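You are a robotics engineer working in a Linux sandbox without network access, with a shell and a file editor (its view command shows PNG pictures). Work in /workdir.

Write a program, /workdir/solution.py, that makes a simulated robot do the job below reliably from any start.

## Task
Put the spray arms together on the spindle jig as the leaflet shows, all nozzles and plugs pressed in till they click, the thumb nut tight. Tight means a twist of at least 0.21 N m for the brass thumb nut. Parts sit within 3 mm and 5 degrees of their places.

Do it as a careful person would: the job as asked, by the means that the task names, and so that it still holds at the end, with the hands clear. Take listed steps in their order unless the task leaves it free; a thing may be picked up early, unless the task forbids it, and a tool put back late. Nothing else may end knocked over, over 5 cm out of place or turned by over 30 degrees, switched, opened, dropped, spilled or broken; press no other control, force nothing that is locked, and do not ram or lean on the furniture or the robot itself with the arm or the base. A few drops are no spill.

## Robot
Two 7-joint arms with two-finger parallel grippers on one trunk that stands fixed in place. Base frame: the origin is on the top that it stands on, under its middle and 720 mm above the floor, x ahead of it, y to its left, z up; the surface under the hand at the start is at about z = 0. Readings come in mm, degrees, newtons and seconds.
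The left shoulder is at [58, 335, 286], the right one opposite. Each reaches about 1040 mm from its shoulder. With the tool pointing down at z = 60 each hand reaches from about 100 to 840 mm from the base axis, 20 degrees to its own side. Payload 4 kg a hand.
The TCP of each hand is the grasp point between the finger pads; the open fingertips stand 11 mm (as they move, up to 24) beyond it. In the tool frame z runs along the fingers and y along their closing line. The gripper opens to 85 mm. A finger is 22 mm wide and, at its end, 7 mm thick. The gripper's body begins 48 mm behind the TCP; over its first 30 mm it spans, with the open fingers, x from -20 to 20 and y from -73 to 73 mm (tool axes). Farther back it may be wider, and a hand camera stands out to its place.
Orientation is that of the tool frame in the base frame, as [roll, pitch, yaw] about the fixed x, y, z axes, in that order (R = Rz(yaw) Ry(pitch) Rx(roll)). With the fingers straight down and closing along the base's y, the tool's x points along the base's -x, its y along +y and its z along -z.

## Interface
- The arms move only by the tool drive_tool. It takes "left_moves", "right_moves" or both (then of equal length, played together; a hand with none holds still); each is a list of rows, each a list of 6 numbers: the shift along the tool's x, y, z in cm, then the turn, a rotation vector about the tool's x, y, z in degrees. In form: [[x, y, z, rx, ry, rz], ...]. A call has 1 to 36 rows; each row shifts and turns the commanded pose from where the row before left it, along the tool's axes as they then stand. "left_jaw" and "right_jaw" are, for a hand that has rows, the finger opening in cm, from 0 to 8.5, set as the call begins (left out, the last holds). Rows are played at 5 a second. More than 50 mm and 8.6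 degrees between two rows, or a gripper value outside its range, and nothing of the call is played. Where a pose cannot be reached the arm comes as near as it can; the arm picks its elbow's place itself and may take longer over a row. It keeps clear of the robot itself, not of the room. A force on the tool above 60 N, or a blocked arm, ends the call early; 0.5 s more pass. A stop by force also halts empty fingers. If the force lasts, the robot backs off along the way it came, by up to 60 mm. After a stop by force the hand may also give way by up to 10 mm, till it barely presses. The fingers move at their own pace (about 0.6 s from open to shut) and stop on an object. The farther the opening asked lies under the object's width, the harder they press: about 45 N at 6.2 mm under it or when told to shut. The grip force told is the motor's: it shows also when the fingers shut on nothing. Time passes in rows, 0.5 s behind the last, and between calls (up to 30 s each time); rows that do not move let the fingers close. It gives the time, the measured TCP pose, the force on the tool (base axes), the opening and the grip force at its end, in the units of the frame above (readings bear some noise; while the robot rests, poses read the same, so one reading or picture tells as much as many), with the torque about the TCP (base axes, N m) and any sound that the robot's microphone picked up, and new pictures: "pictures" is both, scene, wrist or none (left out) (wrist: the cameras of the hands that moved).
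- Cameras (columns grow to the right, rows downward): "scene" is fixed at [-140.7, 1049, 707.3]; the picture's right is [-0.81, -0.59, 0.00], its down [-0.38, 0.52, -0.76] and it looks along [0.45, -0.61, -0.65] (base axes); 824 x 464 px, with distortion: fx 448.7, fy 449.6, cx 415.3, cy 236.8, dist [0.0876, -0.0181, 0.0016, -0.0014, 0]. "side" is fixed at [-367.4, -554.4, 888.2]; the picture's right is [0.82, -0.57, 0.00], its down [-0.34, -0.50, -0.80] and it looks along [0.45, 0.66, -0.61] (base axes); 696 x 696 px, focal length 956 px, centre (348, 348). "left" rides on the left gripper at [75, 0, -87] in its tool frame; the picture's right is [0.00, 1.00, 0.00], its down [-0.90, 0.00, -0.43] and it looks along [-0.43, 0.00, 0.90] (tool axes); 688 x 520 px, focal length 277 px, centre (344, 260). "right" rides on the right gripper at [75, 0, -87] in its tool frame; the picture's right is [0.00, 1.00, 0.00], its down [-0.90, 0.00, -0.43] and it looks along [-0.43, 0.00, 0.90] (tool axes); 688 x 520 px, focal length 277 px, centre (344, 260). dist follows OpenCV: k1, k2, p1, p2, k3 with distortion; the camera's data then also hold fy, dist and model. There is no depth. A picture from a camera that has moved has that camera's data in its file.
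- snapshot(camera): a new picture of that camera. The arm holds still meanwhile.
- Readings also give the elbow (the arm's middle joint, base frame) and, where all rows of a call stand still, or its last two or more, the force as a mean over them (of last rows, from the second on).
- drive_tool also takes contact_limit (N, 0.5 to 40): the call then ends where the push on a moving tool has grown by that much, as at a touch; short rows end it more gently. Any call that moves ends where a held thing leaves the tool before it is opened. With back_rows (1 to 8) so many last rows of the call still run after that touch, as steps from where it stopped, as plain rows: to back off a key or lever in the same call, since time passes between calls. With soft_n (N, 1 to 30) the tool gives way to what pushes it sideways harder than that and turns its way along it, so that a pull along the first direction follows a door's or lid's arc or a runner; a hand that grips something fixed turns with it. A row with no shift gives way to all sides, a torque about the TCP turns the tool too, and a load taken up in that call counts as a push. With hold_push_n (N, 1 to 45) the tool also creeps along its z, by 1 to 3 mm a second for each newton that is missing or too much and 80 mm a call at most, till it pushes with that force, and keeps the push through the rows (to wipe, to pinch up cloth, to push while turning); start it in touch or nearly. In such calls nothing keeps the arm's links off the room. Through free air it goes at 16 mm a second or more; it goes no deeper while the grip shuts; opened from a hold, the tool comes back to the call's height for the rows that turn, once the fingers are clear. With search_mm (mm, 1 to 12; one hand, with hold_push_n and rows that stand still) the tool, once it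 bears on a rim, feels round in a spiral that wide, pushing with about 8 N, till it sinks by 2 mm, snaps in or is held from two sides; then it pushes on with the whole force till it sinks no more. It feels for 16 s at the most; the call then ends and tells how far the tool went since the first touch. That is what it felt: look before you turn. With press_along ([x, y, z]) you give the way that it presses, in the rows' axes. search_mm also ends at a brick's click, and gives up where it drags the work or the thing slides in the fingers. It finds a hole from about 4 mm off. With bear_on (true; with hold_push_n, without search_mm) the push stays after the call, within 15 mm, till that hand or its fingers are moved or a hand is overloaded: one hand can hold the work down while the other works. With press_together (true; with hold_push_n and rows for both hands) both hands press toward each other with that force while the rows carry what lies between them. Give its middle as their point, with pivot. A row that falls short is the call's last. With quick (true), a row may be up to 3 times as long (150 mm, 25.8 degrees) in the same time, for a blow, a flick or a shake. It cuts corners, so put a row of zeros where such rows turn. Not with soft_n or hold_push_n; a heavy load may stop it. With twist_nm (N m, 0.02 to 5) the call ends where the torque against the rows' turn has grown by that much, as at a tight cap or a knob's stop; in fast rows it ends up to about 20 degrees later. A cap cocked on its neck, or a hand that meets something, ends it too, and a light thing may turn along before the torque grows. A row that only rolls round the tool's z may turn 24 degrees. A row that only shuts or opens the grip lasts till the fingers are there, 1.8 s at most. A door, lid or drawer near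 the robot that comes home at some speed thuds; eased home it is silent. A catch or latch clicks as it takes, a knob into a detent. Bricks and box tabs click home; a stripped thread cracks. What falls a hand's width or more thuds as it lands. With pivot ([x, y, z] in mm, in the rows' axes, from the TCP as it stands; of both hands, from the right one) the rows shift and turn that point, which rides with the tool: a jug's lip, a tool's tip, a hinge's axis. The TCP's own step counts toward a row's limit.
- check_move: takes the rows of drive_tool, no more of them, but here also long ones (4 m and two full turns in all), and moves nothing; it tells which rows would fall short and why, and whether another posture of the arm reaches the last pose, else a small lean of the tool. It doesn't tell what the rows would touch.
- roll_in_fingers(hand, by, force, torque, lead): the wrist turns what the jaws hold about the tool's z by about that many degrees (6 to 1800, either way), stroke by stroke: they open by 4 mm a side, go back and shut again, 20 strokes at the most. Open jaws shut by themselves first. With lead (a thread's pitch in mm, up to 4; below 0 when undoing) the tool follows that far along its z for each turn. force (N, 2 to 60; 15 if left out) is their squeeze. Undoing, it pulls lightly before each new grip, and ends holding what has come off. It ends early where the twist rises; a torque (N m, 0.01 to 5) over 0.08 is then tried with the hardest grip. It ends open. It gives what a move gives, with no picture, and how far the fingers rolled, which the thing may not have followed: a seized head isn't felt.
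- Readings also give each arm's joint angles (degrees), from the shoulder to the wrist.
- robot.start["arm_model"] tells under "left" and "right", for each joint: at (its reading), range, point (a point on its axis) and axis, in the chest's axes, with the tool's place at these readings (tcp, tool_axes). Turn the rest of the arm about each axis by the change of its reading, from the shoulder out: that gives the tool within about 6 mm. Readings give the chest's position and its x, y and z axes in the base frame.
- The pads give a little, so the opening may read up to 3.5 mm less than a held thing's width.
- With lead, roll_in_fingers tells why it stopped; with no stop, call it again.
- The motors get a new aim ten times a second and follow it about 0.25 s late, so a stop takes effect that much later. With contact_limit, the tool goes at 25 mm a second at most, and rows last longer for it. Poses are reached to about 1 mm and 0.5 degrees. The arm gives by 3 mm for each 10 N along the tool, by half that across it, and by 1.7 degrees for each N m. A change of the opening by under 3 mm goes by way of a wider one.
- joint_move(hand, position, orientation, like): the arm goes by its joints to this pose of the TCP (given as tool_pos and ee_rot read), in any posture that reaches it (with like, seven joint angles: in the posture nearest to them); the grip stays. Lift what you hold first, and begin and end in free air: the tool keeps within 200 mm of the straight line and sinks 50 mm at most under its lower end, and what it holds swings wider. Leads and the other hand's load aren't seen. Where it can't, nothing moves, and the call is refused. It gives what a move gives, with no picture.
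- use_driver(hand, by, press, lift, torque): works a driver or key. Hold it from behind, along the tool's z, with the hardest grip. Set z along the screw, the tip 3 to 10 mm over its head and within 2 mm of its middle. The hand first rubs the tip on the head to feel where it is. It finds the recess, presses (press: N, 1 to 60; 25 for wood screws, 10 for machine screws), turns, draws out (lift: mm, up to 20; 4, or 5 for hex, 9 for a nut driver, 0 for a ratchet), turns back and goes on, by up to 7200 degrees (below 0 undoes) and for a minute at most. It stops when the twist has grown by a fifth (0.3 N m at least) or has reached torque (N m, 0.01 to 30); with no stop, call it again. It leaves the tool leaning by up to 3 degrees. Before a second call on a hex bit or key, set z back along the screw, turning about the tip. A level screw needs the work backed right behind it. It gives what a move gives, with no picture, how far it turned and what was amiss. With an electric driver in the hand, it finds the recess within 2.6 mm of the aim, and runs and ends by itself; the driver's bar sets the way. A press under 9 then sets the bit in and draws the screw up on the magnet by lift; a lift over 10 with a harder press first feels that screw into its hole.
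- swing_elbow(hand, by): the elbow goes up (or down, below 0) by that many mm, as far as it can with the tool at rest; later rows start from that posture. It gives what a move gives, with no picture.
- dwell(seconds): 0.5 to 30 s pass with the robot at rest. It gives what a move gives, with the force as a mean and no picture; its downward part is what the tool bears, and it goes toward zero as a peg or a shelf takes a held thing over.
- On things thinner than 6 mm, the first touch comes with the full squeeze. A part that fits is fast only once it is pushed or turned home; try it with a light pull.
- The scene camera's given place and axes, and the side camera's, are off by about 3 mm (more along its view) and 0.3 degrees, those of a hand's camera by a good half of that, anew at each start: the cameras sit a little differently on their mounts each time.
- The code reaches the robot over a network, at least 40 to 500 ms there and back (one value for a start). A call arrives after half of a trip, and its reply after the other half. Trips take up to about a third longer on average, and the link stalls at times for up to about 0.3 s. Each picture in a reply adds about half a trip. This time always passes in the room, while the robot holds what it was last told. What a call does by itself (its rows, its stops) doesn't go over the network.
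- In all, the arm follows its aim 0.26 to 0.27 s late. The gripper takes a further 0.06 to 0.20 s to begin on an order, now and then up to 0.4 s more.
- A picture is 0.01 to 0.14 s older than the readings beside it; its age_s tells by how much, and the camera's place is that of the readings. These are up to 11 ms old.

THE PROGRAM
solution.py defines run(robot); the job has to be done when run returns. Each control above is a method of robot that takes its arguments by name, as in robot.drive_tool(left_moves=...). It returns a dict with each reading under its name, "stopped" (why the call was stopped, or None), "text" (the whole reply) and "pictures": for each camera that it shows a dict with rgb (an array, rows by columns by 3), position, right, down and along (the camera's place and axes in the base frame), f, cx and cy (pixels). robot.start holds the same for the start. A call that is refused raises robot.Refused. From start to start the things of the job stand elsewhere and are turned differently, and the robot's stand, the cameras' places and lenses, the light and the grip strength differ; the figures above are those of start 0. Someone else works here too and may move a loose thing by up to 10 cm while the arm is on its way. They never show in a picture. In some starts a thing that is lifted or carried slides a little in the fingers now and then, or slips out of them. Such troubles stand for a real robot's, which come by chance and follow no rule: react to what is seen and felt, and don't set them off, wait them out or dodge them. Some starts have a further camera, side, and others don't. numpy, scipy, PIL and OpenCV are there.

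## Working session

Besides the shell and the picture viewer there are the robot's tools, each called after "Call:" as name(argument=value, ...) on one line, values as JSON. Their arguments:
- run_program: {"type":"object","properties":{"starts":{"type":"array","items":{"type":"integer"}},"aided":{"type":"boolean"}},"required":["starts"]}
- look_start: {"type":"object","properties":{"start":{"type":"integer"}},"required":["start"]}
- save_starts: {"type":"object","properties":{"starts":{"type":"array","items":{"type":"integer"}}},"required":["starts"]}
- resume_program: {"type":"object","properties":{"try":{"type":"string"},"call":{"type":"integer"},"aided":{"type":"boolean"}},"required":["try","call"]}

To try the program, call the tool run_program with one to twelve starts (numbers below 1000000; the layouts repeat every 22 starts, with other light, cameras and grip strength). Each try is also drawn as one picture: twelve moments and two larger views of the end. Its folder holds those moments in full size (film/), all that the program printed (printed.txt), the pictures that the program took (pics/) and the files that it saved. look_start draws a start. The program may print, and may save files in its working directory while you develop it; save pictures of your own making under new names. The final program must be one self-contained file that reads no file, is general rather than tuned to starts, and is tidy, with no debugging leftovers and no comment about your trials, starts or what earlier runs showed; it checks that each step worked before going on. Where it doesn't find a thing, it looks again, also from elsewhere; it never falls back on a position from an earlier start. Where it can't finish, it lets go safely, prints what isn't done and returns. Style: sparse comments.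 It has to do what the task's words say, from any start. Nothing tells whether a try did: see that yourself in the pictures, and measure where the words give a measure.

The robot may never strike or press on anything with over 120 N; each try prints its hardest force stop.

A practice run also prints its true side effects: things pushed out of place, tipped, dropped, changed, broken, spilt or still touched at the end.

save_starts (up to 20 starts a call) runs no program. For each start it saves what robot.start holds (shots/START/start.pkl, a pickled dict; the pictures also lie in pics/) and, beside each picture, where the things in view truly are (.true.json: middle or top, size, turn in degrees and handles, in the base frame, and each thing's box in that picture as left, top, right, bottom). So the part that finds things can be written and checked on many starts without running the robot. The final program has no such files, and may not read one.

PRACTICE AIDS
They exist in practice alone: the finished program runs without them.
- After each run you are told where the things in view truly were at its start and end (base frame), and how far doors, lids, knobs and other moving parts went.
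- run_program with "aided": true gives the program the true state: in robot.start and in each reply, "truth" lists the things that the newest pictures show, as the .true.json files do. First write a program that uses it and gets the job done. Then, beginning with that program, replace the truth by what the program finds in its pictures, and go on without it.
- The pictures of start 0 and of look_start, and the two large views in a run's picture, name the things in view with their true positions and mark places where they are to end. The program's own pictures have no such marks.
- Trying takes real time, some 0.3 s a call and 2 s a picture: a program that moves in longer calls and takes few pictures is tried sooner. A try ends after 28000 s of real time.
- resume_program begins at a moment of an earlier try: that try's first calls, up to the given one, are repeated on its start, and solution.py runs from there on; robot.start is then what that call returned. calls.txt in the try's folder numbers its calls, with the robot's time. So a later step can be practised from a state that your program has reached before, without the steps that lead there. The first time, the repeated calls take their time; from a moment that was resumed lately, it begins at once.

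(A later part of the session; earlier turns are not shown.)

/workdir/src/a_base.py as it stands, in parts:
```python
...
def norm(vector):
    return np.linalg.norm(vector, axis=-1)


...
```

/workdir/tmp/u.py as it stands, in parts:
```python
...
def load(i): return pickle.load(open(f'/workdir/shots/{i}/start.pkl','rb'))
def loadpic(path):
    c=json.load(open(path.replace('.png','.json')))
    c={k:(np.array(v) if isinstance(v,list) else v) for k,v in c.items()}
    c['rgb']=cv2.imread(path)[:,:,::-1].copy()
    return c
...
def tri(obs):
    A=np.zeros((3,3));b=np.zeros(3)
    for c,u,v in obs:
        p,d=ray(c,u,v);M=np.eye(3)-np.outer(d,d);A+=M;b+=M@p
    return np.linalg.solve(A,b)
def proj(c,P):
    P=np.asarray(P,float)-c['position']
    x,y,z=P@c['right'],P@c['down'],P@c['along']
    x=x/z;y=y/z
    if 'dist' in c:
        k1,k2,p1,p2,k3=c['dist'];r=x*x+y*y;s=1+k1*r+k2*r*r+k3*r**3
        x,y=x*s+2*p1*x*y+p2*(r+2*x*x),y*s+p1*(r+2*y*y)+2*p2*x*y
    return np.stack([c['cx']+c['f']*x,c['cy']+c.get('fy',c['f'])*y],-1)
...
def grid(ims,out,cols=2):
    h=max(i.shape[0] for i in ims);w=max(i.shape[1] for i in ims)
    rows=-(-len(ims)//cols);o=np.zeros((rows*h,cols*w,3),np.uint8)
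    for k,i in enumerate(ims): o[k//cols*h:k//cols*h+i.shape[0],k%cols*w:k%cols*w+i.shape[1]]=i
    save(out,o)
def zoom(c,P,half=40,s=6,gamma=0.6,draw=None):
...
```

```bash
cd /workdir && cat src/f_bench.py
```

```text
# ---------------------------------------------------------------- keeping track of the table

CAMERA = np.array([75.0, 0, -87])
TABLE_CORNERS = np.array([(-410, -520, 0), (355, 495, 0)], float)
SURVEY_SPOTS = [(250, 330), (110, 400), (-90, 390), (-270, 360), (-260, 150), (-250, -140), (-190, -340), (40, -320),
                (230, -320)]


class Bench:
    """What is known of the table, and the looking that keeps it so."""

    def __init__(self, hand):
        self.hand, self.jig = hand, None
        self.loose, self.mounted, self.parked = [], [], []
        self.chance = np.random.default_rng(0)

    def blocks(self, without=None):
        if self.jig is None:
            fixed = [block((0, 0, 0), (2000, 2000, 200)), block((1100, 0, 0), (500, 2000, 2000)),
                     block((0, 1320, 0), (2000, 500, 2000))]
        else:
            fixed = bench_blocks(self.jig)
        things = [b for thing in self.loose + self.mounted if thing is not without for b in thing_blocks(thing)]
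        return ROBOT_FIXTURES + self.parked + fixed + things

    def look(self):
        view = self.hand.look()
        view.hide(screens(self.jig))
        return view

    def look_at(self, spot, distance, radius=130, unlike=()):
        """A picture of the spot's surroundings, from the side where least is in the way."""
        hand, blocks = self.hand, self.blocks()
        poses = box((0,), np.arange(-180, 180, 15), (-25, -12, 0, 12, 25, 37))[:, [0, 0, 0, 1, 2]]
        axes = all_tool_axes(poses)
        cameras = spot - distance * axes @ [-0.1, 0, 1]
        poses[:, :3] = cameras - axes @ CAMERA
        area = np.r_[[spot], circle(radius / 2, 0, spot, 6), circle(radius, 0, spot, 10)] + 15 * UP
        sights = area[:, None] + np.linspace(0.03, 0.8, 12)[:, None] * (cameras[:, None, None] - area[:, None])
        seen = (distances(sights, blocks).min(2) > 0).mean(1)
        joints = postures(hand.side, poses)[0]
        room = np.minimum(joint_room(joints), clearance(hand.side, poses, hand.balls(), blocks) - 20)
        effort = np.abs(joints - postures(hand.side, hand.pose[None])[0]).max(1)
        rating = 100 * seen + np.minimum(room, 8) - 0.1 * effort - 0.2 * np.abs(poses[:, 4] + 5)
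        rating += self.chance.uniform(0, 4, len(poses))
        for view in unlike:
            rating += 0.15 * np.minimum(norm((cameras - view.camera[:3, 3])[:, :2]), 150)
        if room.max() < 0:
            raise Trouble("the hand cannot look there")
        hand.travel(poses[np.where(room < 0, -np.inf, rating).argmax()], blocks, gap=None if hand.load else 85)
        return self.look()

    def find_jig(self):
        """Find the jig, then measure it and the camera's mount from several sides."""
        views = []
        for x, y in ((420, 290), (420, 480), (420, 100), (250, 650)):
            self.hand.travel(np.array([x, y, 300, -90, -10.0]), self.blocks(), gap=85)
            views.append(self.hand.look())
            found = proposals(views, JIG, (100, -100), (550, 700), 1, range(-90, 90, 6), least=0.42)
            if found:
                break
        else:
            raise Trouble("the jig was not found")
        self.jig = fit(views, JIG, found[0], reaches=(6, 4, 3, 2))
        bearing = heading(self.jig[:3, 3] - SHOULDER["left"])
        for twist, tilt in ((-95, 0), (180, 25), (95, 0)):
            above = self.jig[:3, 3] + about_z(bearing) @ [20, 0, 175]
            self.hand.travel(np.r_[above, bearing + twist, tilt], self.blocks())
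            views.append(self.hand.look())
        self.jig = fit(views, JIG, self.jig, reaches=(4, 3, 2, 2, 1.5, 1.5), calibrate=True)
        log('jig', self.jig[:2, 3], heading(self.jig[:, 0]), self.hand.mount, np.array([agreement(v, JIG, self.jig) for v in views]))  #DBG
        if np.mean([agreement(view, JIG, self.jig) for view in views]) < 0.5:
            raise Trouble("the jig could not be measured")
        for view in views:
            view.hide(screens(self.jig))
        return views[-3:]

    def missing(self):
        known = [thing.kind for thing in self.loose + self.mounted + [self.hand.load] if thing]
        return [kind for kind, count in SET.items() if known.count(kind) < count]

    def is_free(self, thing):
        return distances(thing_balls(thing)[:, :3], self.blocks()).min() > 2

    def floor(self, point):
        trays = [b for tray in self.loose if tray.kind in TRAYS for b in thing_blocks(tray)]
        if distances(at_height(point, 6), trays) < 0:
            return TRAY_TOP
        return PLATE_TOP * (norm(placed(np.linalg.inv(self.jig), point)[:2] / PLATE) < 1)

    def stances(self, view, kind, where):
        """The ways in which a small part could stand or lie on the same line of sight; upright comes first."""
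        head = UP * (kind.stem + kind.height) / 2
        eye, spot = view.camera[:3, 3], placed(where, head)
        ways = [(np.eye(3), head[2])] + [(about_y(180), kind.height - head[2])] * bool(kind.stem)
        ways += [(about_z(yaw) @ about_y(90), kind.width / 2) for yaw in range(0, 360, 30)]
        for axes, height in ways:
            yield frame(spot + (eye - spot) * (self.floor(spot) + height - spot[2]) / (eye - spot)[2] - axes @ head, axes)

    def measure(self, views, kind, where, reach=3):
        near = showing(views, kind, where)
        where = fit(near, kind, where, reaches=(reach, 3, 2, 1.5))
        return likeness(near, kind, where), Thing(kind, where)

    def reconsider(self, views, score, thing):
        """Try the other stances on a part that does not match well as it is."""
        near, options = showing(views, thing.kind, thing.where), [(score, thing)]
        if near and score < 0.75 and not thing.kind.length:
            others = [self.measure(near, thing.kind, where, 4) for where in self.stances(near[0], thing.kind, thing.where)]
            options += [(value - 0.04 * (other.stance < 1), other) for value, other in others]
        return max(options, key=first)

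    def candidates(self, views, kind, low, high):
        if kind.length:
            return proposals(views, kind, low, high, 4, range(0, 180, 3))
        places = [next(self.stances(near[0], kind, where)) for where in proposals(views, kind, low, high, 80)
                  if (near := showing(views, kind, where))]
        holes = [placed(tray.where, line.mean(0)) for tray in self.loose if tray.kind in TRAYS for line in tray.kind.lines[1:]]
        return places + [frame(hole - kind.stem * UP) for hole in holes if kind.stem]

    def recognise(self, views, low, high):
        """Add the missing things that the views show between these corners, the long ones first."""
        for long in (True, False):
            found = []
            for kind in [kind for kind in self.missing() if bool(kind.length) == long]:
                options = [self.measure(views, kind, where) for where in self.candidates(views, kind, low, high)
                           if self.is_free(Thing(kind, where)) and has_colour(showing(views, kind, where), kind, where)]
                options = sorted(options, key=first, reverse=True)[:SET[kind] + 4]
                found += [self.reconsider(views, *option) for option in options if option[0] > 0.2]
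            for score, thing in sorted(found, key=first, reverse=True):
                if score > (0.3 if long else 0.45) and thing.kind in self.missing() and self.is_free(thing):
                    self.loose.append(thing)
                    log('found', thing.kind.name, thing.where[:3, 3].round(1), round(score, 2), thing.stance)  #DBG
                elif score > 0.28 and self.is_free(thing): log('   spare', thing.kind.name, thing.where[:3, 3].round(1), round(score, 2), thing.stance)  #DBG

    def survey(self, views=()):
        views = list(views) + [self.look_at(placed(self.jig, np.array([x, y, 0.0])), 370) for x, y in SURVEY_SPOTS]
        self.loose = []
        self.recognise(views, *placed(self.jig, TABLE_CORNERS)[:, :2])

    def search_near(self, spot):
        spot = at_height(spot, 0)
        views = [self.look_at(spot, 320)]
        for distance in (280, 340):
            views.append(self.look_at(spot, distance, unlike=views))
            self.recognise(views, spot[:2] - 170, spot[:2] + 170)
            if set(self.missing()) <= set(TRAYS):
                break

    def confirm(self, target):
        """Measure a part from close by, and see that it and its neighbours are where they were."""
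        views, gone = [self.look()], []
        for thing in self.loose:
            near = norm(thing.middle - target.middle) < 90 and not thing.kind.length
            if thing is target or near and showing(views, thing.kind, thing.where):
                where = fit(views, thing.kind, thing.where, reaches=(5, 3, 2, 1.5))
                score = likeness(views, thing.kind, where)
                rivals = [self.reconsider(views, score, Thing(thing.kind, where))]
                rivals += [self.measure(views, kind, where) for kind in (SLEEVE, LARGE_PLUG) if thing.kind.colour == "black"]
                log('   confirm' if thing is target else '   beside', thing.kind.name, (where - thing.where)[:2, 3], np.array([score] + [r[0] for r in rivals]))  #DBG
                if score < max(0.3, max(map(first, rivals)) - 0.1):
                    gone.append(thing)
                elif thing is target:
                    thing.where = where
        self.loose = [thing for thing in self.loose if thing not in gone]
        if gone:
            self.search_near(gone[0].middle)
            raise Trouble(f"the {gone[0].kind.name} was not where it had been seen")

    def free_spots(self, near):
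        """Open places on the table, well apart and the best first."""
        spots = placed(self.jig, box(np.arange(-300, 280, 20), np.arange(-360, 420, 20), (12,)))
        room = distances(spots, [b for b in self.blocks() if block_top(b) > 1])
        rating = np.minimum(room, 55) + 0.4 * np.minimum(norm((spots - SHOULDER["left"])[:, :2]), 330) - 0.05 * norm(spots - near)
        chosen = []
        for k in np.argsort(-rating):
            if room[k] > 25 and all(norm(spots[k] - spot) > 70 for spot in chosen):
                chosen.append(spots[k])
        return [at_height(spot, 0) for spot in chosen[:6]]
```

```bash
cd /workdir && cat src/g_job.py src/z_debug.py
```

```text
# ---------------------------------------------------------------- choosing a grip

HOVER, OPENING, AT_EASE, PAD = 45, 11, 7, 11
FINGERTIPS = {BUSH: 1.5, WASH_ARM: 3, SLEEVE: 13, RINSE_ARM: 3, THRUST_RING: 1.5, NUT: 4.5}
TILTS = (0, 10, -10, 20, -20, 30, -30, 40, -40, 46, -50, -60)


def hold(kind, tilt=0, offset=0, along=0):
    """An upright part between the pads: offset toward their lower corner, and an arm shifted along itself."""
    axes = tool_axes(0, tilt).T
    up = axes[:, 2]
    width = 2 * np.interp(abs(along) - PAD, *np.transpose(kind.edge[::-1])) if kind.length else kind.width
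    height = FINGERTIPS.get(kind, kind.stem + 2) + (PAD - offset) * abs(up[0]) - 5 * up[2]
    return Load(kind, frame([offset * np.sign(tilt), 0, finger_reach(width) - 5] - axes @ [along, 0, height], axes), width)


def upright_holds(kind):
    """The ways to hold a standing part, each with its handicap."""
    for along in (0, 46, -46, 68, -68) if kind.length else (0,):
        for tilt in TILTS:
            offset = min(6, 0.24 * abs(tilt))
            handicap = 0.04 * abs(tilt) + abs(along) * (0.1 if kind is WASH_ARM else 0.02)
            yield handicap, hold(kind, tilt, offset, along)
            if abs(tilt) > 25:
                yield handicap + 1, hold(kind, tilt, offset / 3, along)


def lying_hold(kind, tilt, ahead, corner):
    """A lying part, its top pointing ahead (1) or back (-1), with the pads' lower corner that far from its foot."""
    axes, part = tool_axes(0, tilt).T, about_y(90 * ahead)
    tip = [PAD * np.sign(tilt), 0, finger_reach(kind.width)]
    return Load(kind, frame(tip + axes @ (min(kind.width / 2 - 1.4, 8) * UP - corner * part[:, 2]), axes @ part), kind.width)


def turning_holds(thing):
    """The ways to hold a fallen part, each with its handicap and whether it can then be set down upright."""
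    kind = thing.kind
    for handicap, tilt in ((0, -50), (0.3, 40), (0.6, 32), (0.6, -60), (1, -45)):
        lean, span = np.sign(tilt), 2 * PAD * np.cos(np.radians(tilt))
        if thing.stance == 0:
            yield handicap, lying_hold(kind, tilt, -lean, span + 2), True
        else:
            yield span / 10, lying_hold(kind, tilt, lean, kind.height - 2 - span), False
    for tilt, ahead in itertools.product((0, 15, -15, 30, -30, 44, -45), (1, -1)) if thing.stance == 0 else ():
        shift = np.sign(tilt) * ahead * (45 - abs(tilt)) / 5
        yield 4.5 + 0.01 * abs(tilt), lying_hold(kind, tilt, ahead, (kind.stem + kind.height) / 2 - shift), False


def poses_for(load, where):
    """Poses that have the load at that place."""
    axis, held = where[:3, 2], load.where[:3, 2]
    if abs(axis[2]) < 0.5:
        yaws, leans = heading(axis) + np.array([0, 180]), np.array([90, -90])
    else:
        yaws, leans = heading(where[:, 0]) + np.arange(0, 360, 180 if load.kind.length else 10), 90 - 90 * np.sign(axis[2])
    poses = np.zeros((len(yaws), 5))
    poses[:, 3], poses[:, 4] = yaws, wrap(heading((-held[2], -held[0])) - leans)
    poses[:, :3] = where[:3, 3] - all_tool_axes(poses) @ load.where[:3, 3]
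    return poses


def nearest_pose(load, where, like):
    poses = poses_for(load, where)
    return poses[norm(wrap(poses - like)[:, 3:]).argmin()]


def ease(poses, width, lift, blocks):
    """The room that the hand has on its way down to each pose; the fingertips may come close to what is below them."""
    balls = np.r_[hand_balls(width + OPENING), [ball for ball in hand_balls(width) if not ball[3]]]
    level = (poses[:, 2:3] + all_tool_axes(poses)[:, 2] @ balls[:, :3].T).min(1).max()
    tall = [b for b in blocks if block_top(b) > level - 1]
    room = np.minimum(AT_EASE, clearance("left", poses, balls[balls[:, 3] > 0], blocks))
    for height in np.linspace(0, lift, 4):
        room = np.minimum(room, joint_room(postures("left", raised(poses, height))[0]) * 2 + 3)
        hopeful = room > -3
        if hopeful.any():
            room[hopeful] = np.minimum(room[hopeful], clearance("left", raised(poses[hopeful], height), balls, tall))
    return room


def lift_over(kind, place):
    """How far above its place a part is clear of the spindle, the hole or the table."""
    if place[2, 3] < COLLAR_TOP - 1 + 8 * (place[2, 2] < 0.5):
        return HOVER
    return 24 if kind.stem else SPINDLE_TOP + 14 - place[2, 3]


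# ---------------------------------------------------------------- the job

STEPS = [BUSH, WASH_ARM, WASH_NOZZLE, LARGE_PLUG, SLEEVE, RINSE_ARM, RINSE_NOZZLE, SMALL_PLUG, THRUST_RING, NUT]
HOLES = {WASH_NOZZLE: (WASH_ARM, WASH_JETS), LARGE_PLUG: (WASH_ARM, WASH_ENDS),
         RINSE_NOZZLE: (RINSE_ARM, RINSE_JETS), SMALL_PLUG: (RINSE_ARM, RINSE_ENDS)}
PARKED = np.array([390, -520, 330, -150, 0.0])
NUT_START, NUT_TORQUE = 110.7, 0.3


def from_column(point):
    return norm((point - SHOULDER["left"])[:2])


class Job:
    def __init__(self, robot):
        self.hand, self.other = Hand(robot, "left"), Hand(robot, "right")
        self.bench = Bench(self.hand)

    def mounted(self, kind):
        return [thing for thing in self.bench.mounted if thing.kind is kind]

    def seats(self, kind):
        """The free places for a part of this kind."""
        if kind in HOLES:
            arm, spans = self.mounted(HOLES[kind][0])[0], HOLES[kind][1]
            seats = [arm.where @ frame((x, 0, arm.kind.height - kind.stem)) for x in spans]
            seats = [seat for seat in seats if all(norm((seat - peg.where)[:2, 3]) > 10 for peg in self.mounted(kind))]
            return sorted(seats, key=lambda seat: from_column(seat[:3, 3]))
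        height = COLLAR_TOP + sum(thing.kind.height for thing in self.bench.mounted if thing.kind not in HOLES)
        return [self.bench.jig @ frame(UP * (NUT_START if kind is NUT else height), about_z(90 * (kind is WASH_ARM)))]

    def table_places(self, kind, near, upright):
        spots = self.bench.free_spots(near)
        if upright:
            return [frame(spot) for spot in spots]
        return [frame(spot + UP * kind.width / 2, about_z(heading(spot - SHOULDER["left"]) + side) @ about_y(90))
                for spot in spots for side in (120, -120, 90, -90, 60, -60, 160, -160)]

    def easiest(self, load, places, without=None):
        """The room, the pose and the place where the load is best taken or set."""
        best, blocks = (-np.inf, None, None), self.bench.blocks(without)
        for place in places:
            poses = poses_for(load, place)
            poses = poses[np.abs(poses[:, 4]) < 70]
            if len(poses) and best[0] < AT_EASE:
                room = ease(poses, load.width, lift_over(load.kind, place), blocks)
                joints = postures("left", np.r_[[self.hand.pose], poses])[0]
                effort = np.abs(joints[1:] - joints[0]).max(1) - 3 * np.minimum(joint_room(joints[1:]), 25)
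                k = (room - 0.002 * effort).argmax()
                best = max(best, (room[k], poses[k], place), key=first)
        return best

    def ways(self, thing):
        """Holds for a part, with their handicaps and the places on the table to take it to (None: its seat)."""
        if thing.stance == 1:
            return [(handicap, load, None) for handicap, load in upright_holds(thing.kind)]
        places = [self.table_places(thing.kind, thing.middle, upright) for upright in (False, True)]
        return [(handicap, load, places[upright]) for handicap, load, upright in turning_holds(thing)]

    def plan(self, things):
        """The part to take next, the way to hold it, the pose for that and where it goes."""
        best, seats = (-np.inf, -np.inf), self.seats(things[0].kind)
        for thing in sorted(things, key=lambda thing: (thing.stance == 1, from_column(thing.middle))):
            for handicap, load, places in self.ways(thing):
                if best[0] < AT_EASE - handicap:
                    room, pose, _ = self.easiest(load, [thing.where], thing)
                    if room > 0.5 and room - handicap > best[0]:
                        room = min(room, self.easiest(load, places or seats, thing)[0])
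                        if room > 0.5:
                            best = max(best, (room - handicap, room, thing, load, pose, places), key=first)
            if best[1] > 3:
                break
        if best[1] < 0:
            raise Trouble(f"there is no room to handle the {things[0].kind.name}")
        log('plan', best[2].kind.name, best[2].where[:3, 3], 'room', round(best[1], 1), best[4], 'stance', best[2].stance)  #DBG
        return best[2:]

    def pick(self, thing, load, pose):
        hand, bench = self.hand, self.bench
        hand.travel(raised(pose, HOVER), bench.blocks(), gap=load.width + OPENING)
        bench.confirm(thing)
        hand.move(raised(nearest_pose(load, thing.where, pose), max(thing.kind.height, 20) + 2), step=10)
        bench.confirm(thing)
        pose = nearest_pose(load, thing.where, pose)
        hand.move(raised(pose, 5), step=5, contact_limit=4)
        if not hand.stopped:
            hand.move(pose, step=3, contact_limit=4)
        if hand.point[2] < pose[2] + 2:
            hand.set_gap(load.width - 12)
        bench.loose.remove(thing)
        if not -4 < hand.gap - load.width < 2:
            hand.set_gap(load.width + OPENING)
            hand.move(raised(pose, HOVER))
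            bench.search_near(thing.middle)
            raise Trouble(f"the {thing.kind.name} could not be gripped")
        foot = placed(np.linalg.inv(hand.where), thing.where[:3, 3])
        log('   held', foot - load.where[:3, 3])  #DBG
        hand.load = Load(thing.kind, frame(foot * [1, 0, 1], load.where[:3, :3]), load.width)
        hand.move(raised(pose, HOVER), step=12)

    def measure_load(self):
        hand = self.hand
        views, kind, where = [hand.look()], hand.load.kind, hand.where @ hand.load.where
        found = fit(views, kind, where, [2, 1, 2, 1e-3, 10, 1e-3], hand.axes, (6, 4, 3, 2, 1.5))
        change = np.linalg.inv(hand.where) @ found
        shift = Thing(kind, change).middle - hand.load.middle  #DBG
        true = sorted([(norm(np.array(t['centre']) - Thing(kind, where).middle), hand.axes.T @ (np.array(t['centre']) - Thing(kind, where).middle), t['tilt']) for t in (hand.truth or []) if t['name'] == kind.name], key=first)[:1]  #DBG
        log('   load', kind.name, shift, 'perp', round(shift @ [0.81, 0, 0.58], 1), turn_of(change[:3, :3] @ hand.load.where[:3, :3].T)[1].round(1), np.array([agreement(views[0], kind, w) for w in (where, found)]), *[('TRUE', t[1].round(1).tolist(), t[2]) for t in true if t[0] < 25])  #DBG

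    def carry(self, places):
        """Bring the load over the best of the places."""
        hand = self.hand
        room, pose, place = self.easiest(hand.load, places)
        if room < 0:
            raise Trouble(f"there is no room to set the {hand.load.kind.name}")
        log('put', hand.load.kind.name, place[:3, 3], 'room', round(room, 1), pose)  #DBG
        hand.travel(raised(pose, lift_over(hand.load.kind, place)), self.bench.blocks())
        self.measure_load()
        return pose, place

    def release(self, lift):
        hand = self.hand
        width, hand.load = hand.load.width, None
        hand.set_gap(width + OPENING - 2)
        hand.move(raised(hand.pose, max(lift, 35)), step=12)

    def set_down(self, places):
        hand, kind = self.hand, self.hand.load.kind
        pose, place = self.carry(places)
        hand.move(raised(pose, 4), step=5, contact_limit=3)
        if not hand.stopped:
            hand.move(raised(pose, -6), step=1, contact_limit=2)
        self.release(HOVER)
        self.bench.loose.append(Thing(kind, place))

    def press(self, force, search):
        down = self.hand.axes.T @ -UP
        self.hand.drive([STILL] * 4, hold_push_n=force, search_mm=search, press_along=down.tolist())

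    def slide_on(self, pose, lift):
        hand = self.hand
        hand.move(raised(pose, lift - 11), step=5)
        for _ in range(4):
            hand.move(raised(pose, min(5, hand.point[2] - pose[2] - 1)), step=4, contact_limit=5)
            if not hand.stopped:
                hand.move(raised(pose, -3), step=1.5, contact_limit=4)
            if hand.point[2] < pose[2] + 1.5:
                return
            self.press(9, 4)
            pose[:2] = hand.point[:2]
        raise Trouble(f"the {hand.load.kind.name} does not go down the spindle")

    def click_in(self, pose):
        hand, kind = self.hand, self.hand.load.kind
        hand.move(raised(pose, kind.stem + 5), step=5)
        hand.sounds = ""
        hand.move(raised(pose, 1), step=1.5, contact_limit=3)
        self.press(30, 1 if hand.point[2] < pose[2] + kind.stem - 1.5 else 5)
        if not hand.sounds or hand.point[2] > pose[2] + 2:
            raise Trouble(f"a {kind.name} did not click in")

    def mount(self):
        hand, kind = self.hand, self.hand.load.kind
        pose, seat = self.carry(self.seats(kind))
        lift = lift_over(kind, seat)
        if kind in HOLES:
            self.click_in(pose)
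        else:
            self.slide_on(pose, lift)
        log('   seated', (hand.where @ hand.load.where)[:3, 3] - seat[:3, 3])  #DBG
        self.release(lift)
        self.bench.mounted.append(Thing(kind, seat))
        self.inspect(self.bench.mounted[-1])

    def inspect(self, thing):
        views = [self.hand.look()]
        found = fit(views, thing.kind, thing.where, [0.5, 0.5, 5, 1e-3, 1e-3, 1], reaches=(5, 3, 2, 1.5))
        log('   inspect', thing.kind.name, (found - thing.where)[:3, 3], round(likeness(views, thing.kind, found), 2))  #DBG
        arm = self.mounted(HOLES[thing.kind][0])[0] if thing.kind in HOLES else thing
        if arm.kind.length:
            nominal = self.bench.jig @ frame(UP * arm.where[2, 3], about_z(90 * (arm.kind is WASH_ARM)))
            arm.where = fit(views, arm.kind, nominal, [0.1, 0.1, 1e-3, 1e-3, 1e-3, 0.4], reaches=(3, 2, 1.5))
            log('   arm', (arm.where - nominal)[:2, 3], round(heading(arm.where[:, 0]) - heading(nominal[:, 0]), 2), round(agreement(views[0], arm.kind, arm.where), 2))  #DBG

    def tighten(self):
        hand, nut = self.hand, self.mounted(NUT)[0]
        pose = nearest_pose(hold(NUT), nut.where, np.r_[nut.middle, heading(nut.middle - SHOULDER["left"]) - 100, 0])
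        hand.travel(raised(pose, 30), self.bench.blocks(), gap=NUT.width + 12)
        hand.move(raised(pose, 12), step=6)
        hand.close_in(pose, step=4, contact_limit=5)
        for _ in range(6):
            reply = hand.call("roll_in_fingers", hand="left", by=1200, force=20, torque=NUT_TORQUE, lead=THREAD_PITCH)
            if "torque" in (hand.stopped or "") and abs(reply["fingers rolled"]) < 10:
                break
        hand.move(raised(hand.pose, 40))
        self.inspect(Thing(NUT, frame(at_height(nut.middle, 102))))
        hand.move(raised(hand.pose, 60))

    def next_move(self, kind):
        """Mount one part of this kind, or bring one that has fallen over nearer to standing."""
        bench = self.bench
        if not any(thing.kind is kind for thing in bench.loose):
            bench.survey()
        things = [thing for thing in bench.loose if thing.kind is kind]
        if not things:
            raise Trouble(f"the {kind.name} was not found")
        thing, load, pose, places = self.plan(things)
        self.pick(thing, load, pose)
        if places:
            self.set_down(places)
        else:
            self.mount()

    def recover(self):
        hand, load = self.hand, self.hand.load
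        if load and hand.gap < load.width - 4:
            hand.load = None
            hand.look()  #DBG
            self.bench.search_near(hand.point)
        elif load:
            hand.move(raised(hand.pose, 25))
            upright = hand.axes[2] @ load.where[:3, 2] > 0.7
            self.set_down(self.table_places(load.kind, hand.point, upright))

    def fit_part(self, kind):
        count, last = len(self.mounted(kind)), None
        for _ in range(8):
            try:
                self.recover()
                self.next_move(kind)
            except Trouble as trouble:
                last = trouble
                log('TROUBLE', trouble); print(trouble)  #DBG
            if len(self.mounted(kind)) > count:
                return
        raise last or Trouble(f"the {kind.name} could not be stood up")

    def run(self):
        bench = self.bench
        self.other.travel(PARKED, bench.blocks() + self.hand.blocks())
        bench.parked = self.other.blocks()
        bench.survey(bench.find_jig())
        for kind in STEPS:
            for _ in range(SET[kind]):
                self.fit_part(kind)
        self.tighten()


def run(robot):
    job = Job(robot)
    try:
        job.run()
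        print("The spray arms are assembled and the thumb nut is tight.")
    except (Trouble, robot.Refused) as trouble:
        print(f"Not done: {trouble}")


import os, pickle, time
np.set_printoptions(precision=2, suppress=True, linewidth=250)
LOGF = open('log.txt', 'w') if __name__ != 'offline' else None
def log(*a):
    print(*a, file=LOGF, flush=True)
def log_reply(hand, name, options, reply):
    extra = {k: v for k, v in reply.items() if not k.startswith(('left', 'right', 'chest')) and k not in ('t', 'text', 'stopped', 'pictures', 'truth', 'stops so far', 'arm_model') and not k.startswith('stopped in')}
    opts = {k: (len(v) if k.endswith('moves') else v) for k, v in options.items() if k not in ('hand', 'press_along')}
    hand.count = getattr(hand, 'count', 0) + 1
    log(f"  {reply['t']:.1f} {name[:5]}", ' '.join(f'{k[-5:]}={v}' for k, v in opts.items()), '->', hand.pose.round(1), 'F', hand.force, 'gap', hand.gap, 'J3', round(reply[hand.side + '_joint angles'][2]), (reply['stopped'] or '').replace('the force on the tool changed by as much as was asked', 'touch').split('; the commanded')[0], extra or '')
```

View /workdir/start0/pics/000_scene.png

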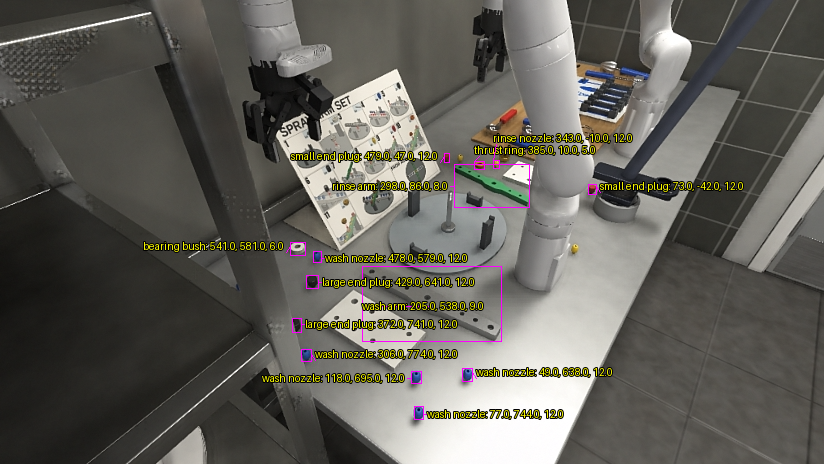

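View /workdir/start0/pics/000_side.png

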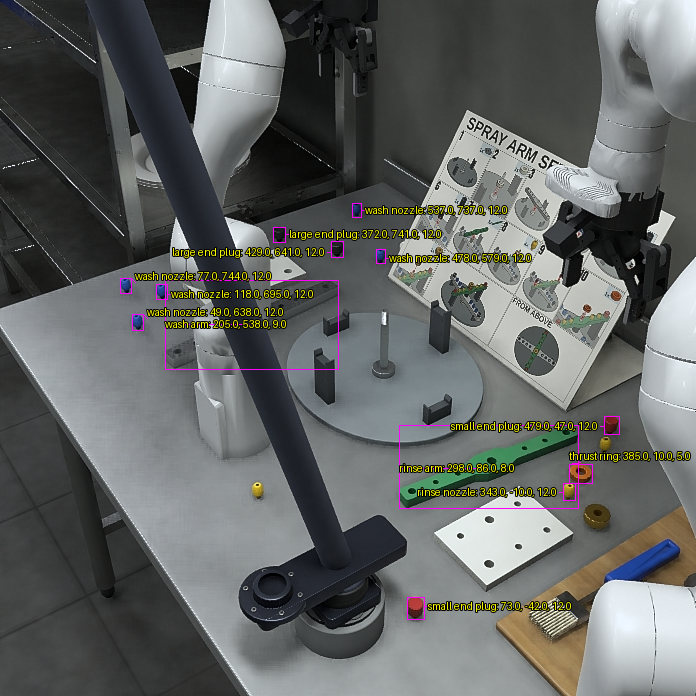

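```bash
cd /workdir && ls runs | tail -30 && ls runs/020_start0 && cat tmp/vt.py && cat tmp/p1.py && cat tmp/p2.py
```

```text
015_start0
016_start0
017_start30
017_start32
017_start34
017_start35
017_start36
017_start37
017_start38
017_start39
017_start40
017_start41
017_start42
017_start43
018_start30
018_start34
018_start35
019_start34
020_start0
020_start1
020_start11
020_start2
020_start21
020_start3
020_start34
020_start4
020_start5
020_start6
020_start7
020_start9
calls.txt
film
film.png
log.txt
pics
printed.txt
solution.py
import sys,glob,json,time,pickle
exec(''.join(open(f'/workdir/src/{n}.py').read() for n in ('a_base','b_parts','c_vision','d_plan','e_hand','f_bench','g_job')))
LOG=[]
def log(*a): LOG.append(a)
class NoHand: load=None; side='left'
from u import loadpic,grid,save,zoom
np.set_printoptions(precision=2,suppress=True,linewidth=200)
def truth(s):
    T={}
    for f in glob.glob(f'/workdir/shots/{s%22}/pics/*.true.json'):
        for t in json.load(open(f))['things']: T[(t['name'],)+tuple(t['centre'])]=t
    return list(T.values())
def draw(view,items,S=1):
    im=np.ascontiguousarray(cv2.resize(np.uint8(np.clip(view.image,0,255)),None,fx=S,fy=S,interpolation=cv2.INTER_CUBIC))
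    for kind,where in items:
        p,_=contours(view,kind,where)
        for x,y in (view.pixels(p)+.5)*S-.5: cv2.circle(im,(int(x*16),int(y*16)),8,(255,0,255),-1,cv2.LINE_AA,4)
    return im
def survey(s,run='017'):
    jig,mount=pickle.load(open(f'/workdir/runs/{run}_start{s}/jig.pkl','rb'))
    vs=[]
    for f in sorted(glob.glob(f'/workdir/runs/{run}_start{s}/pics/*_left.png'))[-12:]:
        v=View(loadpic(f),85,mount)
        v.hide(screens(jig))
        vs.append(v)
    return jig,vs
STARTS=(30,32,34,35,36,37,38,39,40,41,42,43)
from vt import *
L=pickle.load(open('layouts.pkl','rb'))
def kind_of(n,l): return [k for k in SET if k.name==n and k.length==l][0]
def dry(jig,things,paths=True):
    j=Job.__new__(Job);j.hand=NoHand();j.hand.pose=np.array([400,50,270,-210,-12.]);b=j.bench=Bench(j.hand);b.jig=jig;b.loose=things
    out=[]
    for kind in STEPS:
        for _ in range(SET[kind]):
            ts=[t for t in b.loose if t.kind is kind]
            if not ts:
                b.mounted.append(Thing(kind,j.seats(kind)[0]));continue
            LOG.clear()
            try: thing,load,pose=j.plan(ts,j.seats(kind))
            except Trouble as e:
                out.append(f'!!{kind.name} {LOG[-1][2].round()} r{LOG[-1][4]}');b.loose.remove(ts[0]);b.mounted.append(Thing(kind,j.seats(kind)[0]));continue
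            room=LOG[-1][4];note=''
            if paths and find_path('left',j.hand.pose,raised(pose,HOVER),hand_balls(load.width+OPENING),b.blocks()) is None: note+=' NOPATH1'
            j.hand.pose=raised(pose,HOVER);b.loose.remove(thing)
            r2,p2,seat=j.best_seat(load,j.seats(kind));lift=j.lift(kind,seat)
            if paths and find_path('left',j.hand.pose,raised(p2,lift),np.r_[hand_balls(load.width),thing_balls(load)],b.blocks()) is None: note+=' NOPATH2'
            j.hand.pose=raised(p2,max(lift,35));b.mounted.append(Thing(kind,seat))
            if room<6 or pose[4] or note: out.append(f'{kind.name.replace(" ","")[:7]} t{pose[4]:.0f} r{room:.0f}{note}')
    return out
if __name__=='__main__':
  for s,(jig,ts) in L.items():
    t0=time.time();o=dry(jig,[Thing(kind_of(n,l),w) for n,l,w in ts]);print(s,round(time.time()-t0),'; '.join(o),flush=True)
from vt import *
from p1 import L,kind_of
import p1
jig,ts=L[34]
rng=np.random.default_rng(1)
j=Job.__new__(Job);j.hand=NoHand();j.hand.pose=np.array([400,50,270,-210,-12.]);b=j.bench=Bench(j.hand);b.jig=jig
K={(k.name,k.length):k for k in SET}
b.mounted=[Thing(BUSH,jig@frame((0,0,20))),Thing(WASH_ARM,jig@frame((0,0,32),about_z(90))),Thing(RINSE_ARM,jig@frame((0,0,78)))]
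for kind in (WASH_NOZZLE,LARGE_PLUG,RINSE_NOZZLE,SMALL_PLUG,SLEEVE,NUT):
  for stance in (0,-1):
    if stance and not kind.stem: continue
    out=[]
    for k in range(8):
        b.loose=[Thing(K[n,l],w) for n,l,w in ts if l and 'arm' not in n]
        while True:
            p=placed(jig,np.r_[rng.uniform((-300,-380),(250,430)),0])
            w=frame(p+UP*kind.width/2,about_z(rng.uniform(0,360))@about_y(90)) if stance==0 else frame(p+UP*kind.height,about_y(180))
            if distances(p+12*UP,[x for x in b.blocks() if block_top(x)>1])>30: break
        t=Thing(kind,w);b.loose.append(t)
        try:
            thing,load,pose,places=j.plan([t]);r,p2,pl=j.easiest(load,places,t)
            out.append(f'{pose[4]:.0f}>{p2[4]:.0f}{"U" if pl[2,2]>.5 else "L"}(r{LOG[-1][4]:.0f})')
        except Trouble as e: out.append(f'FAIL{p[:2].round()}')
    print(kind.name,stance,*out)
```

```bash
cd /workdir && cat tmp/u.py && ls runs/020_start0/pics | head -40 && ls runs/020_start0/pics | wc -l && grep -n "plan\|TROUBLE" runs/020_start0/log.txt | tail -30
```

```text
import pickle,cv2,numpy as np,sys,json
def load(i): return pickle.load(open(f'/workdir/shots/{i}/start.pkl','rb'))
def loadpic(path):
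    c=json.load(open(path.replace('.png','.json')))
    c={k:(np.array(v) if isinstance(v,list) else v) for k,v in c.items()}
    c['rgb']=cv2.imread(path)[:,:,::-1].copy()
    return c
def ray(c,u,v):
    if 'dist' in c:
        K=np.array([[c['f'],0,c['cx']],[0,c['fy'],c['cy']],[0,0,1]])
        x,y=cv2.undistortPoints(np.array([[[u,v]]],float),K,np.array(c['dist'])).ravel()
    else: x,y=(u-c['cx'])/c['f'],(v-c['cy'])/c['f']
    d=x*c['right']+y*c['down']+c['along']
    return c['position'],d/np.linalg.norm(d)
def onz(c,u,v,z):
    p,d=ray(c,u,v); return p+d*(z-p[2])/d[2]
def tri(obs):
    A=np.zeros((3,3));b=np.zeros(3)
    for c,u,v in obs:
        p,d=ray(c,u,v);M=np.eye(3)-np.outer(d,d);A+=M;b+=M@p
    return np.linalg.solve(A,b)
def proj(c,P):
    P=np.asarray(P,float)-c['position']
    x,y,z=P@c['right'],P@c['down'],P@c['along']
    x=x/z;y=y/z
    if 'dist' in c:
        k1,k2,p1,p2,k3=c['dist'];r=x*x+y*y;s=1+k1*r+k2*r*r+k3*r**3
        x,y=x*s+2*p1*x*y+p2*(r+2*x*x),y*s+p1*(r+2*y*y)+2*p2*x*y
    return np.stack([c['cx']+c['f']*x,c['cy']+c.get('fy',c['f'])*y],-1)
def save(p,rgb,s=1):
    if s!=1: rgb=cv2.resize(rgb,None,fx=s,fy=s,interpolation=cv2.INTER_CUBIC)
    cv2.imwrite(p,np.ascontiguousarray(rgb[:,:,::-1]))
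def sheet(run,names,out,cols=2,s=1,crop=None):
    ims=[]
    for n in names:
        im=loadpic(f'/workdir/runs/{run}/pics/{n}.png')['rgb']
        if crop: im=im[crop[1]:crop[3],crop[0]:crop[2]]
        im=cv2.resize(im,None,fx=s,fy=s,interpolation=cv2.INTER_CUBIC if s>1 else cv2.INTER_AREA)
        im=np.ascontiguousarray(im);cv2.putText(im,n,(3,14),0,0.5,(255,0,255),1);ims.append(im)
    grid(ims,out,cols)
def grid(ims,out,cols=2):
    h=max(i.shape[0] for i in ims);w=max(i.shape[1] for i in ims)
    rows=-(-len(ims)//cols);o=np.zeros((rows*h,cols*w,3),np.uint8)
    for k,i in enumerate(ims): o[k//cols*h:k//cols*h+i.shape[0],k%cols*w:k%cols*w+i.shape[1]]=i
    save(out,o)
def zoom(c,P,half=40,s=6,gamma=0.6,draw=None):
    u,v=np.round(proj(c,P)).astype(int) if len(P)==3 else P
    M=np.array([[s,0,-(u-half)*s+(s-1)/2],[0,s,-(v-half)*s+(s-1)/2]],float)
    im=cv2.warpAffine(c['rgb'],M,(2*half*s,2*half*s),flags=cv2.INTER_CUBIC)
    im=(255*(im/255.)**gamma).astype(np.uint8)
    if draw is not None:
        for x,y in draw: cv2.circle(im,(int(round((x*s+M[0,2])*16)),int(round((y*s+M[1,2])*16))),12,(255,0,0),-1,cv2.LINE_AA,4)
    else:
        for k in range(-(-(u-half)//10)*10,u+half,10):
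            x=int(k*s+M[0,2]);cv2.line(im,(x,0),(x,6),(255,0,255));cv2.putText(im,str(k),(x-12,17),0,0.35,(255,0,255))
        for k in range(-(-(v-half)//10)*10,v+half,10):
            y=int(k*s+M[1,2]);cv2.line(im,(0,y),(6,y),(255,0,255));cv2.putText(im,str(k),(8,y+4),0,0.35,(255,0,255))
    return im
def pic(run,n):
    import glob
    return loadpic(glob.glob(f'/workdir/runs/{run:03d}_*/pics/{n:03d}_[lr]*.png')[0])
000_left.json
000_left.png
000_right.json
000_right.png
000_scene.json
000_scene.png
000_side.json
000_side.png
004_left.json
004_left.png
006_left.json
006_left.png
009_left.json
009_left.png
011_left.json
011_left.png
014_left.json
014_left.png
016_left.json
016_left.png
019_left.json
019_left.png
021_left.json
021_left.png
024_left.json
024_left.png
027_left.json
027_left.png
029_left.json
029_left.png
032_left.json
032_left.png
034_left.json
034_left.png
037_left.json
037_left.png
039_left.json
039_left.png
047_left.json
047_left.png
170
52:plan bearing bush [540.19 581.51  -0.  ] room 7.0 [538.72 588.46  26.35 281.88  40.  ] stance 1
80:plan wash arm [204.25 538.03  -0.  ] room 7.0 [210.36 538.49  26.68 184.26  40.  ] stance 1
107:plan wash nozzle [ 48.84 637.96  -0.  ] room 7.0 [ 48.84 637.96  35.22 252.94   0.  ] stance 1
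134:plan wash nozzle [117.88 694.29  -0.  ] room 7.0 [117.88 694.29  35.22 125.87   0.  ] stance 1
163:plan wash nozzle [ 76.65 744.08   0.  ] room 7.0 [ 76.65 744.08  35.22 140.14   0.  ] stance 1
188:plan wash nozzle [477.62 580.13  -0.  ] room 7.0 [477.62 579.15  36.76  90.2   10.  ] stance 1
213:plan wash nozzle [305.73 773.9   -0.  ] room 7.0 [306.48 773.29  36.76 140.48  10.  ] stance 1
240:plan wash nozzle [536.84 737.07  -0.  ] room 7.0 [537.34 736.23  36.76 120.55  10.  ] stance 1
267:plan large end plug [428.63 641.59  -0.  ] room 7.0 [428.63 641.59  35.02 238.24   0.  ] stance 1
292:plan large end plug [371.44 741.21  -0.  ] room 7.0 [371.44 741.21  35.02 225.04   0.  ] stance 1
317:plan spacer sleeve [608.24 636.44  -0.  ] room 6.0 [607.68 637.16  38.4  307.38  10.  ] stance 1
345:plan rinse arm [298.05  85.38  -0.  ] room 7.0 [298.77  85.29  27.34 172.53  10.  ] stance 1
370:plan rinse nozzle [ 20.51 213.66  -0.  ] room 7.0 [ 21.15 209.28  36.51  98.25  30.  ] stance 1
397:plan rinse nozzle [97.45 73.81 -0.  ] room 7.0 [ 98.43  73.85  35.8  181.96  10.  ] stance 1
422:plan rinse nozzle [342.86  -9.81   0.  ] room 7.0 [342.86  -9.81  34.26  80.7    0.  ] stance 1
447:plan rinse nozzle [444.16  24.5    0.  ] room 7.0 [444.16  24.5   34.26  16.72   0.  ] stance 1
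478:plan small end plug [478.91  47.25  -0.  ] room 7.0 [478.91  47.25  34.15  18.09   0.  ] stance 1
503:TROUBLE there is no room to handle the small end plug
504:TROUBLE there is no room to handle the small end plug
505:TROUBLE there is no room to handle the small end plug
506:TROUBLE there is no room to handle the small end plug
507:TROUBLE there is no room to handle the small end plug
508:TROUBLE there is no room to handle the small end plug
509:TROUBLE there is no room to handle the small end plug
510:TROUBLE there is no room to handle the small end plug
```

```bash
cd /workdir/tmp && cat > b1.py <<'E'
from u import *
import glob
out=[]
for f in glob.glob('/workdir/runs/020_start[014]/pics/*_left.png'):
    c=json.load(open(f.replace('.png','.json')));c={k:(np.array(v) if isinstance(v,list) else v) for k,v in c.items()}
    P=np.array([40,0,80.])
    d=np.linalg.norm(c['position']-P); z=(P-c['position'])@c['along']
    u,v=proj(c,P)
    if z>0 and 40<u<650 and 30<v<330 and d<330: out.append((round(d),f,c['position'].round(),round(u),round(v)))
for o in sorted(out,key=lambda o:o[0]): print(o)
E
python b1.py
```

```text
(308, '/workdir/runs/020_start0/pics/027_left.png', array([210.,  82., 323.]), 527, 119)
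```

```bash
cd /workdir/tmp && cat > b1.py <<'E'
from u import *
import glob
out=[]
for f in glob.glob('/workdir/runs/0[12]*/pics/*_left.json')+glob.glob('/workdir/runs/0*/pics/*_right.json'):
    c=json.load(open(f));c={k:(np.array(v) if isinstance(v,list) else v) for k,v in c.items()}
    P=np.array([40,0,80.])
    d=np.linalg.norm(c['position']-P); z=(P-c['position'])@c['along']
    u,v=proj(c,P)
    if z>0 and 40<u<650 and 30<v<330 and d<300: out.append((round(d),f,c['position'].round(),round(u),round(v)))
for o in sorted(out,key=lambda o:o[0])[:40]: print(o)
E
python b1.py
```

```text
(258, '/workdir/runs/020_start2/pics/307_left.json', array([150., -54., 307.]), 485, 136)
(265, '/workdir/runs/017_start36/pics/026_left.json', array([222.,  11., 273.]), 624, 31)
(268, '/workdir/runs/020_start34/pics/026_left.json', array([222.,  11., 276.]), 621, 31)
(268, '/workdir/runs/018_start34/pics/026_left.json', array([222.,  10., 275.]), 617, 32)
(270, '/workdir/runs/017_start32/pics/028_left.json', array([227.,  13., 275.]), 627, 34)
(282, '/workdir/runs/016_start0/pics/024_left.json', array([178.,  44., 321.]), 516, 66)
(292, '/workdir/runs/017_start42/pics/029_left.json', array([135., -29., 354.]), 438, 122)
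```

```bash
cd /workdir/tmp && cat > b2.py <<'E'
from u import *
fs=['020_start2/pics/307_left','017_start42/pics/029_left','020_start0/pics/027_left','020_start0/pics/029_left','020_start0/pics/000_side','020_start0/pics/000_scene']
ims=[]
for f in fs:
    c=loadpic('/workdir/runs/'+f+'.png')
    P=np.array([0,0,70.])
    z=(P-c['position'])@c['along']
    half=int(130*c['f']/z)
    s=max(1,round(240/half))
    print(f,c['position'].round(),proj(c,P).round(),half,s)
    ims.append(zoom(c,P,half,s,0.5)[:520,:520])
grid(ims,'o.png',3)
E
python b2.py
```

```text
020_start2/pics/307_left [150. -54. 307.] [530. 132.] 162 1
017_start42/pics/029_left [135. -29. 354.] [473. 131.] 136 2
020_start0/pics/027_left [210.  82. 323.] [525. 151.] 133 2
020_start0/pics/029_left [288.  30. 317.] [311. 253.] 95 3
020_start0/pics/000_side [-367. -554.  888.] [338. 580.] 121 2
020_start0/pics/000_scene [-141. 1049.  707.] [621. 189.] 52 5
```

View /workdir/tmp/o.png

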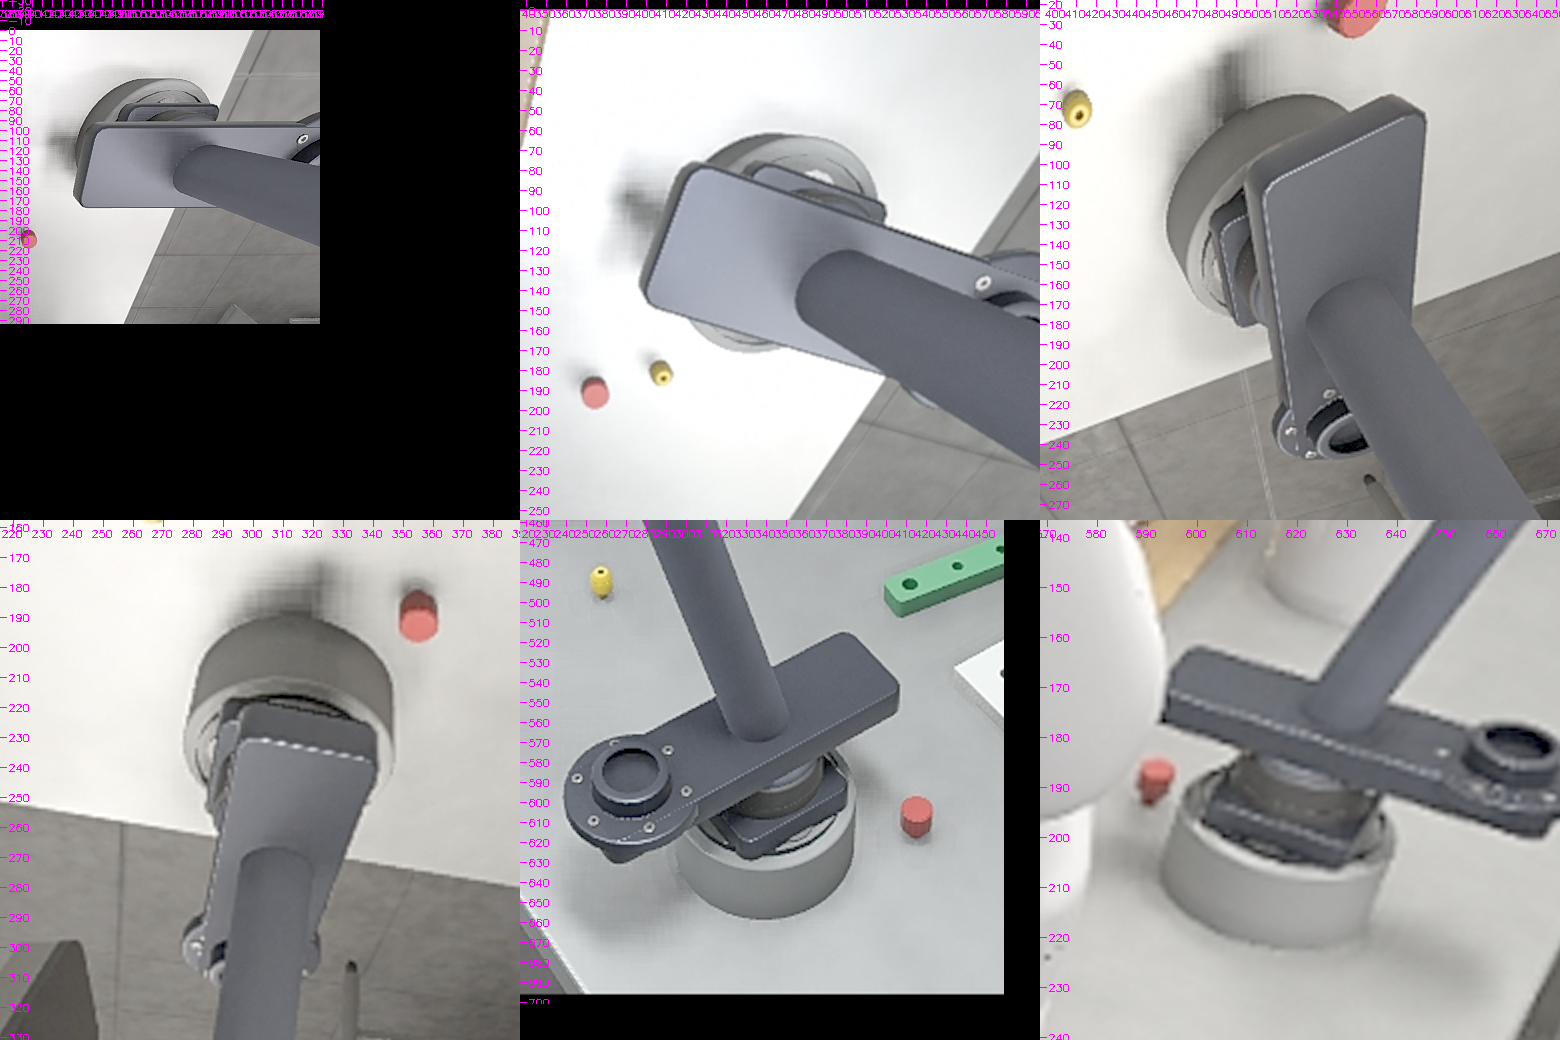

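```bash
cd /workdir/tmp && cat > b3.py <<'E'
from u import *
import itertools
np.set_printoptions(precision=1,suppress=True)
fs=['020_start2/pics/307_left','017_start42/pics/029_left','020_start0/pics/027_left','020_start0/pics/029_left','020_start0/pics/000_side','020_start0/pics/000_scene']
C=[loadpic('/workdir/runs/'+f+'.png') for f in fs]
print(tri([(C[1],422,76),(C[2],501,110),(C[3],296,230.7)]))
print(tri([(C[1],397,143),(C[2],585,72),(C[3],342,238)]))
def circ(r,z,c=(0,0)): a=np.linspace(0,6.283,50); return np.c_[c[0]+r*np.cos(a),c[1]+r*np.sin(a),0*a+z]
def boxe(xs,ys,zs):
    P=np.array(list(itertools.product(xs,ys,zs)),float);o=[]
    for a,b in itertools.combinations(P,2):
        if (a!=b).sum()==1: o+=list(np.linspace(a,b,14))
    return np.array(o)
M=np.r_[circ(50,0),circ(50,45),boxe((-110,75),(-30,30),(95,115)),boxe((-35,35),(-35,35),(50,60))]
ims=[]
for c in C:
    P=np.array([0,0,70.])
    z=(P-c['position'])@c['along']
    half=int(110*c['f']/z)
    s=max(1,round(260/half))
    ims.append(zoom(c,P,half,s,0.5,proj(c,M))[:520,:520])
grid(ims[1:5],'o.png',2)
E
python b3.py
```

```text
[63.6  5.6 87.3]
[ 97.2  -3.7 144.6]
```

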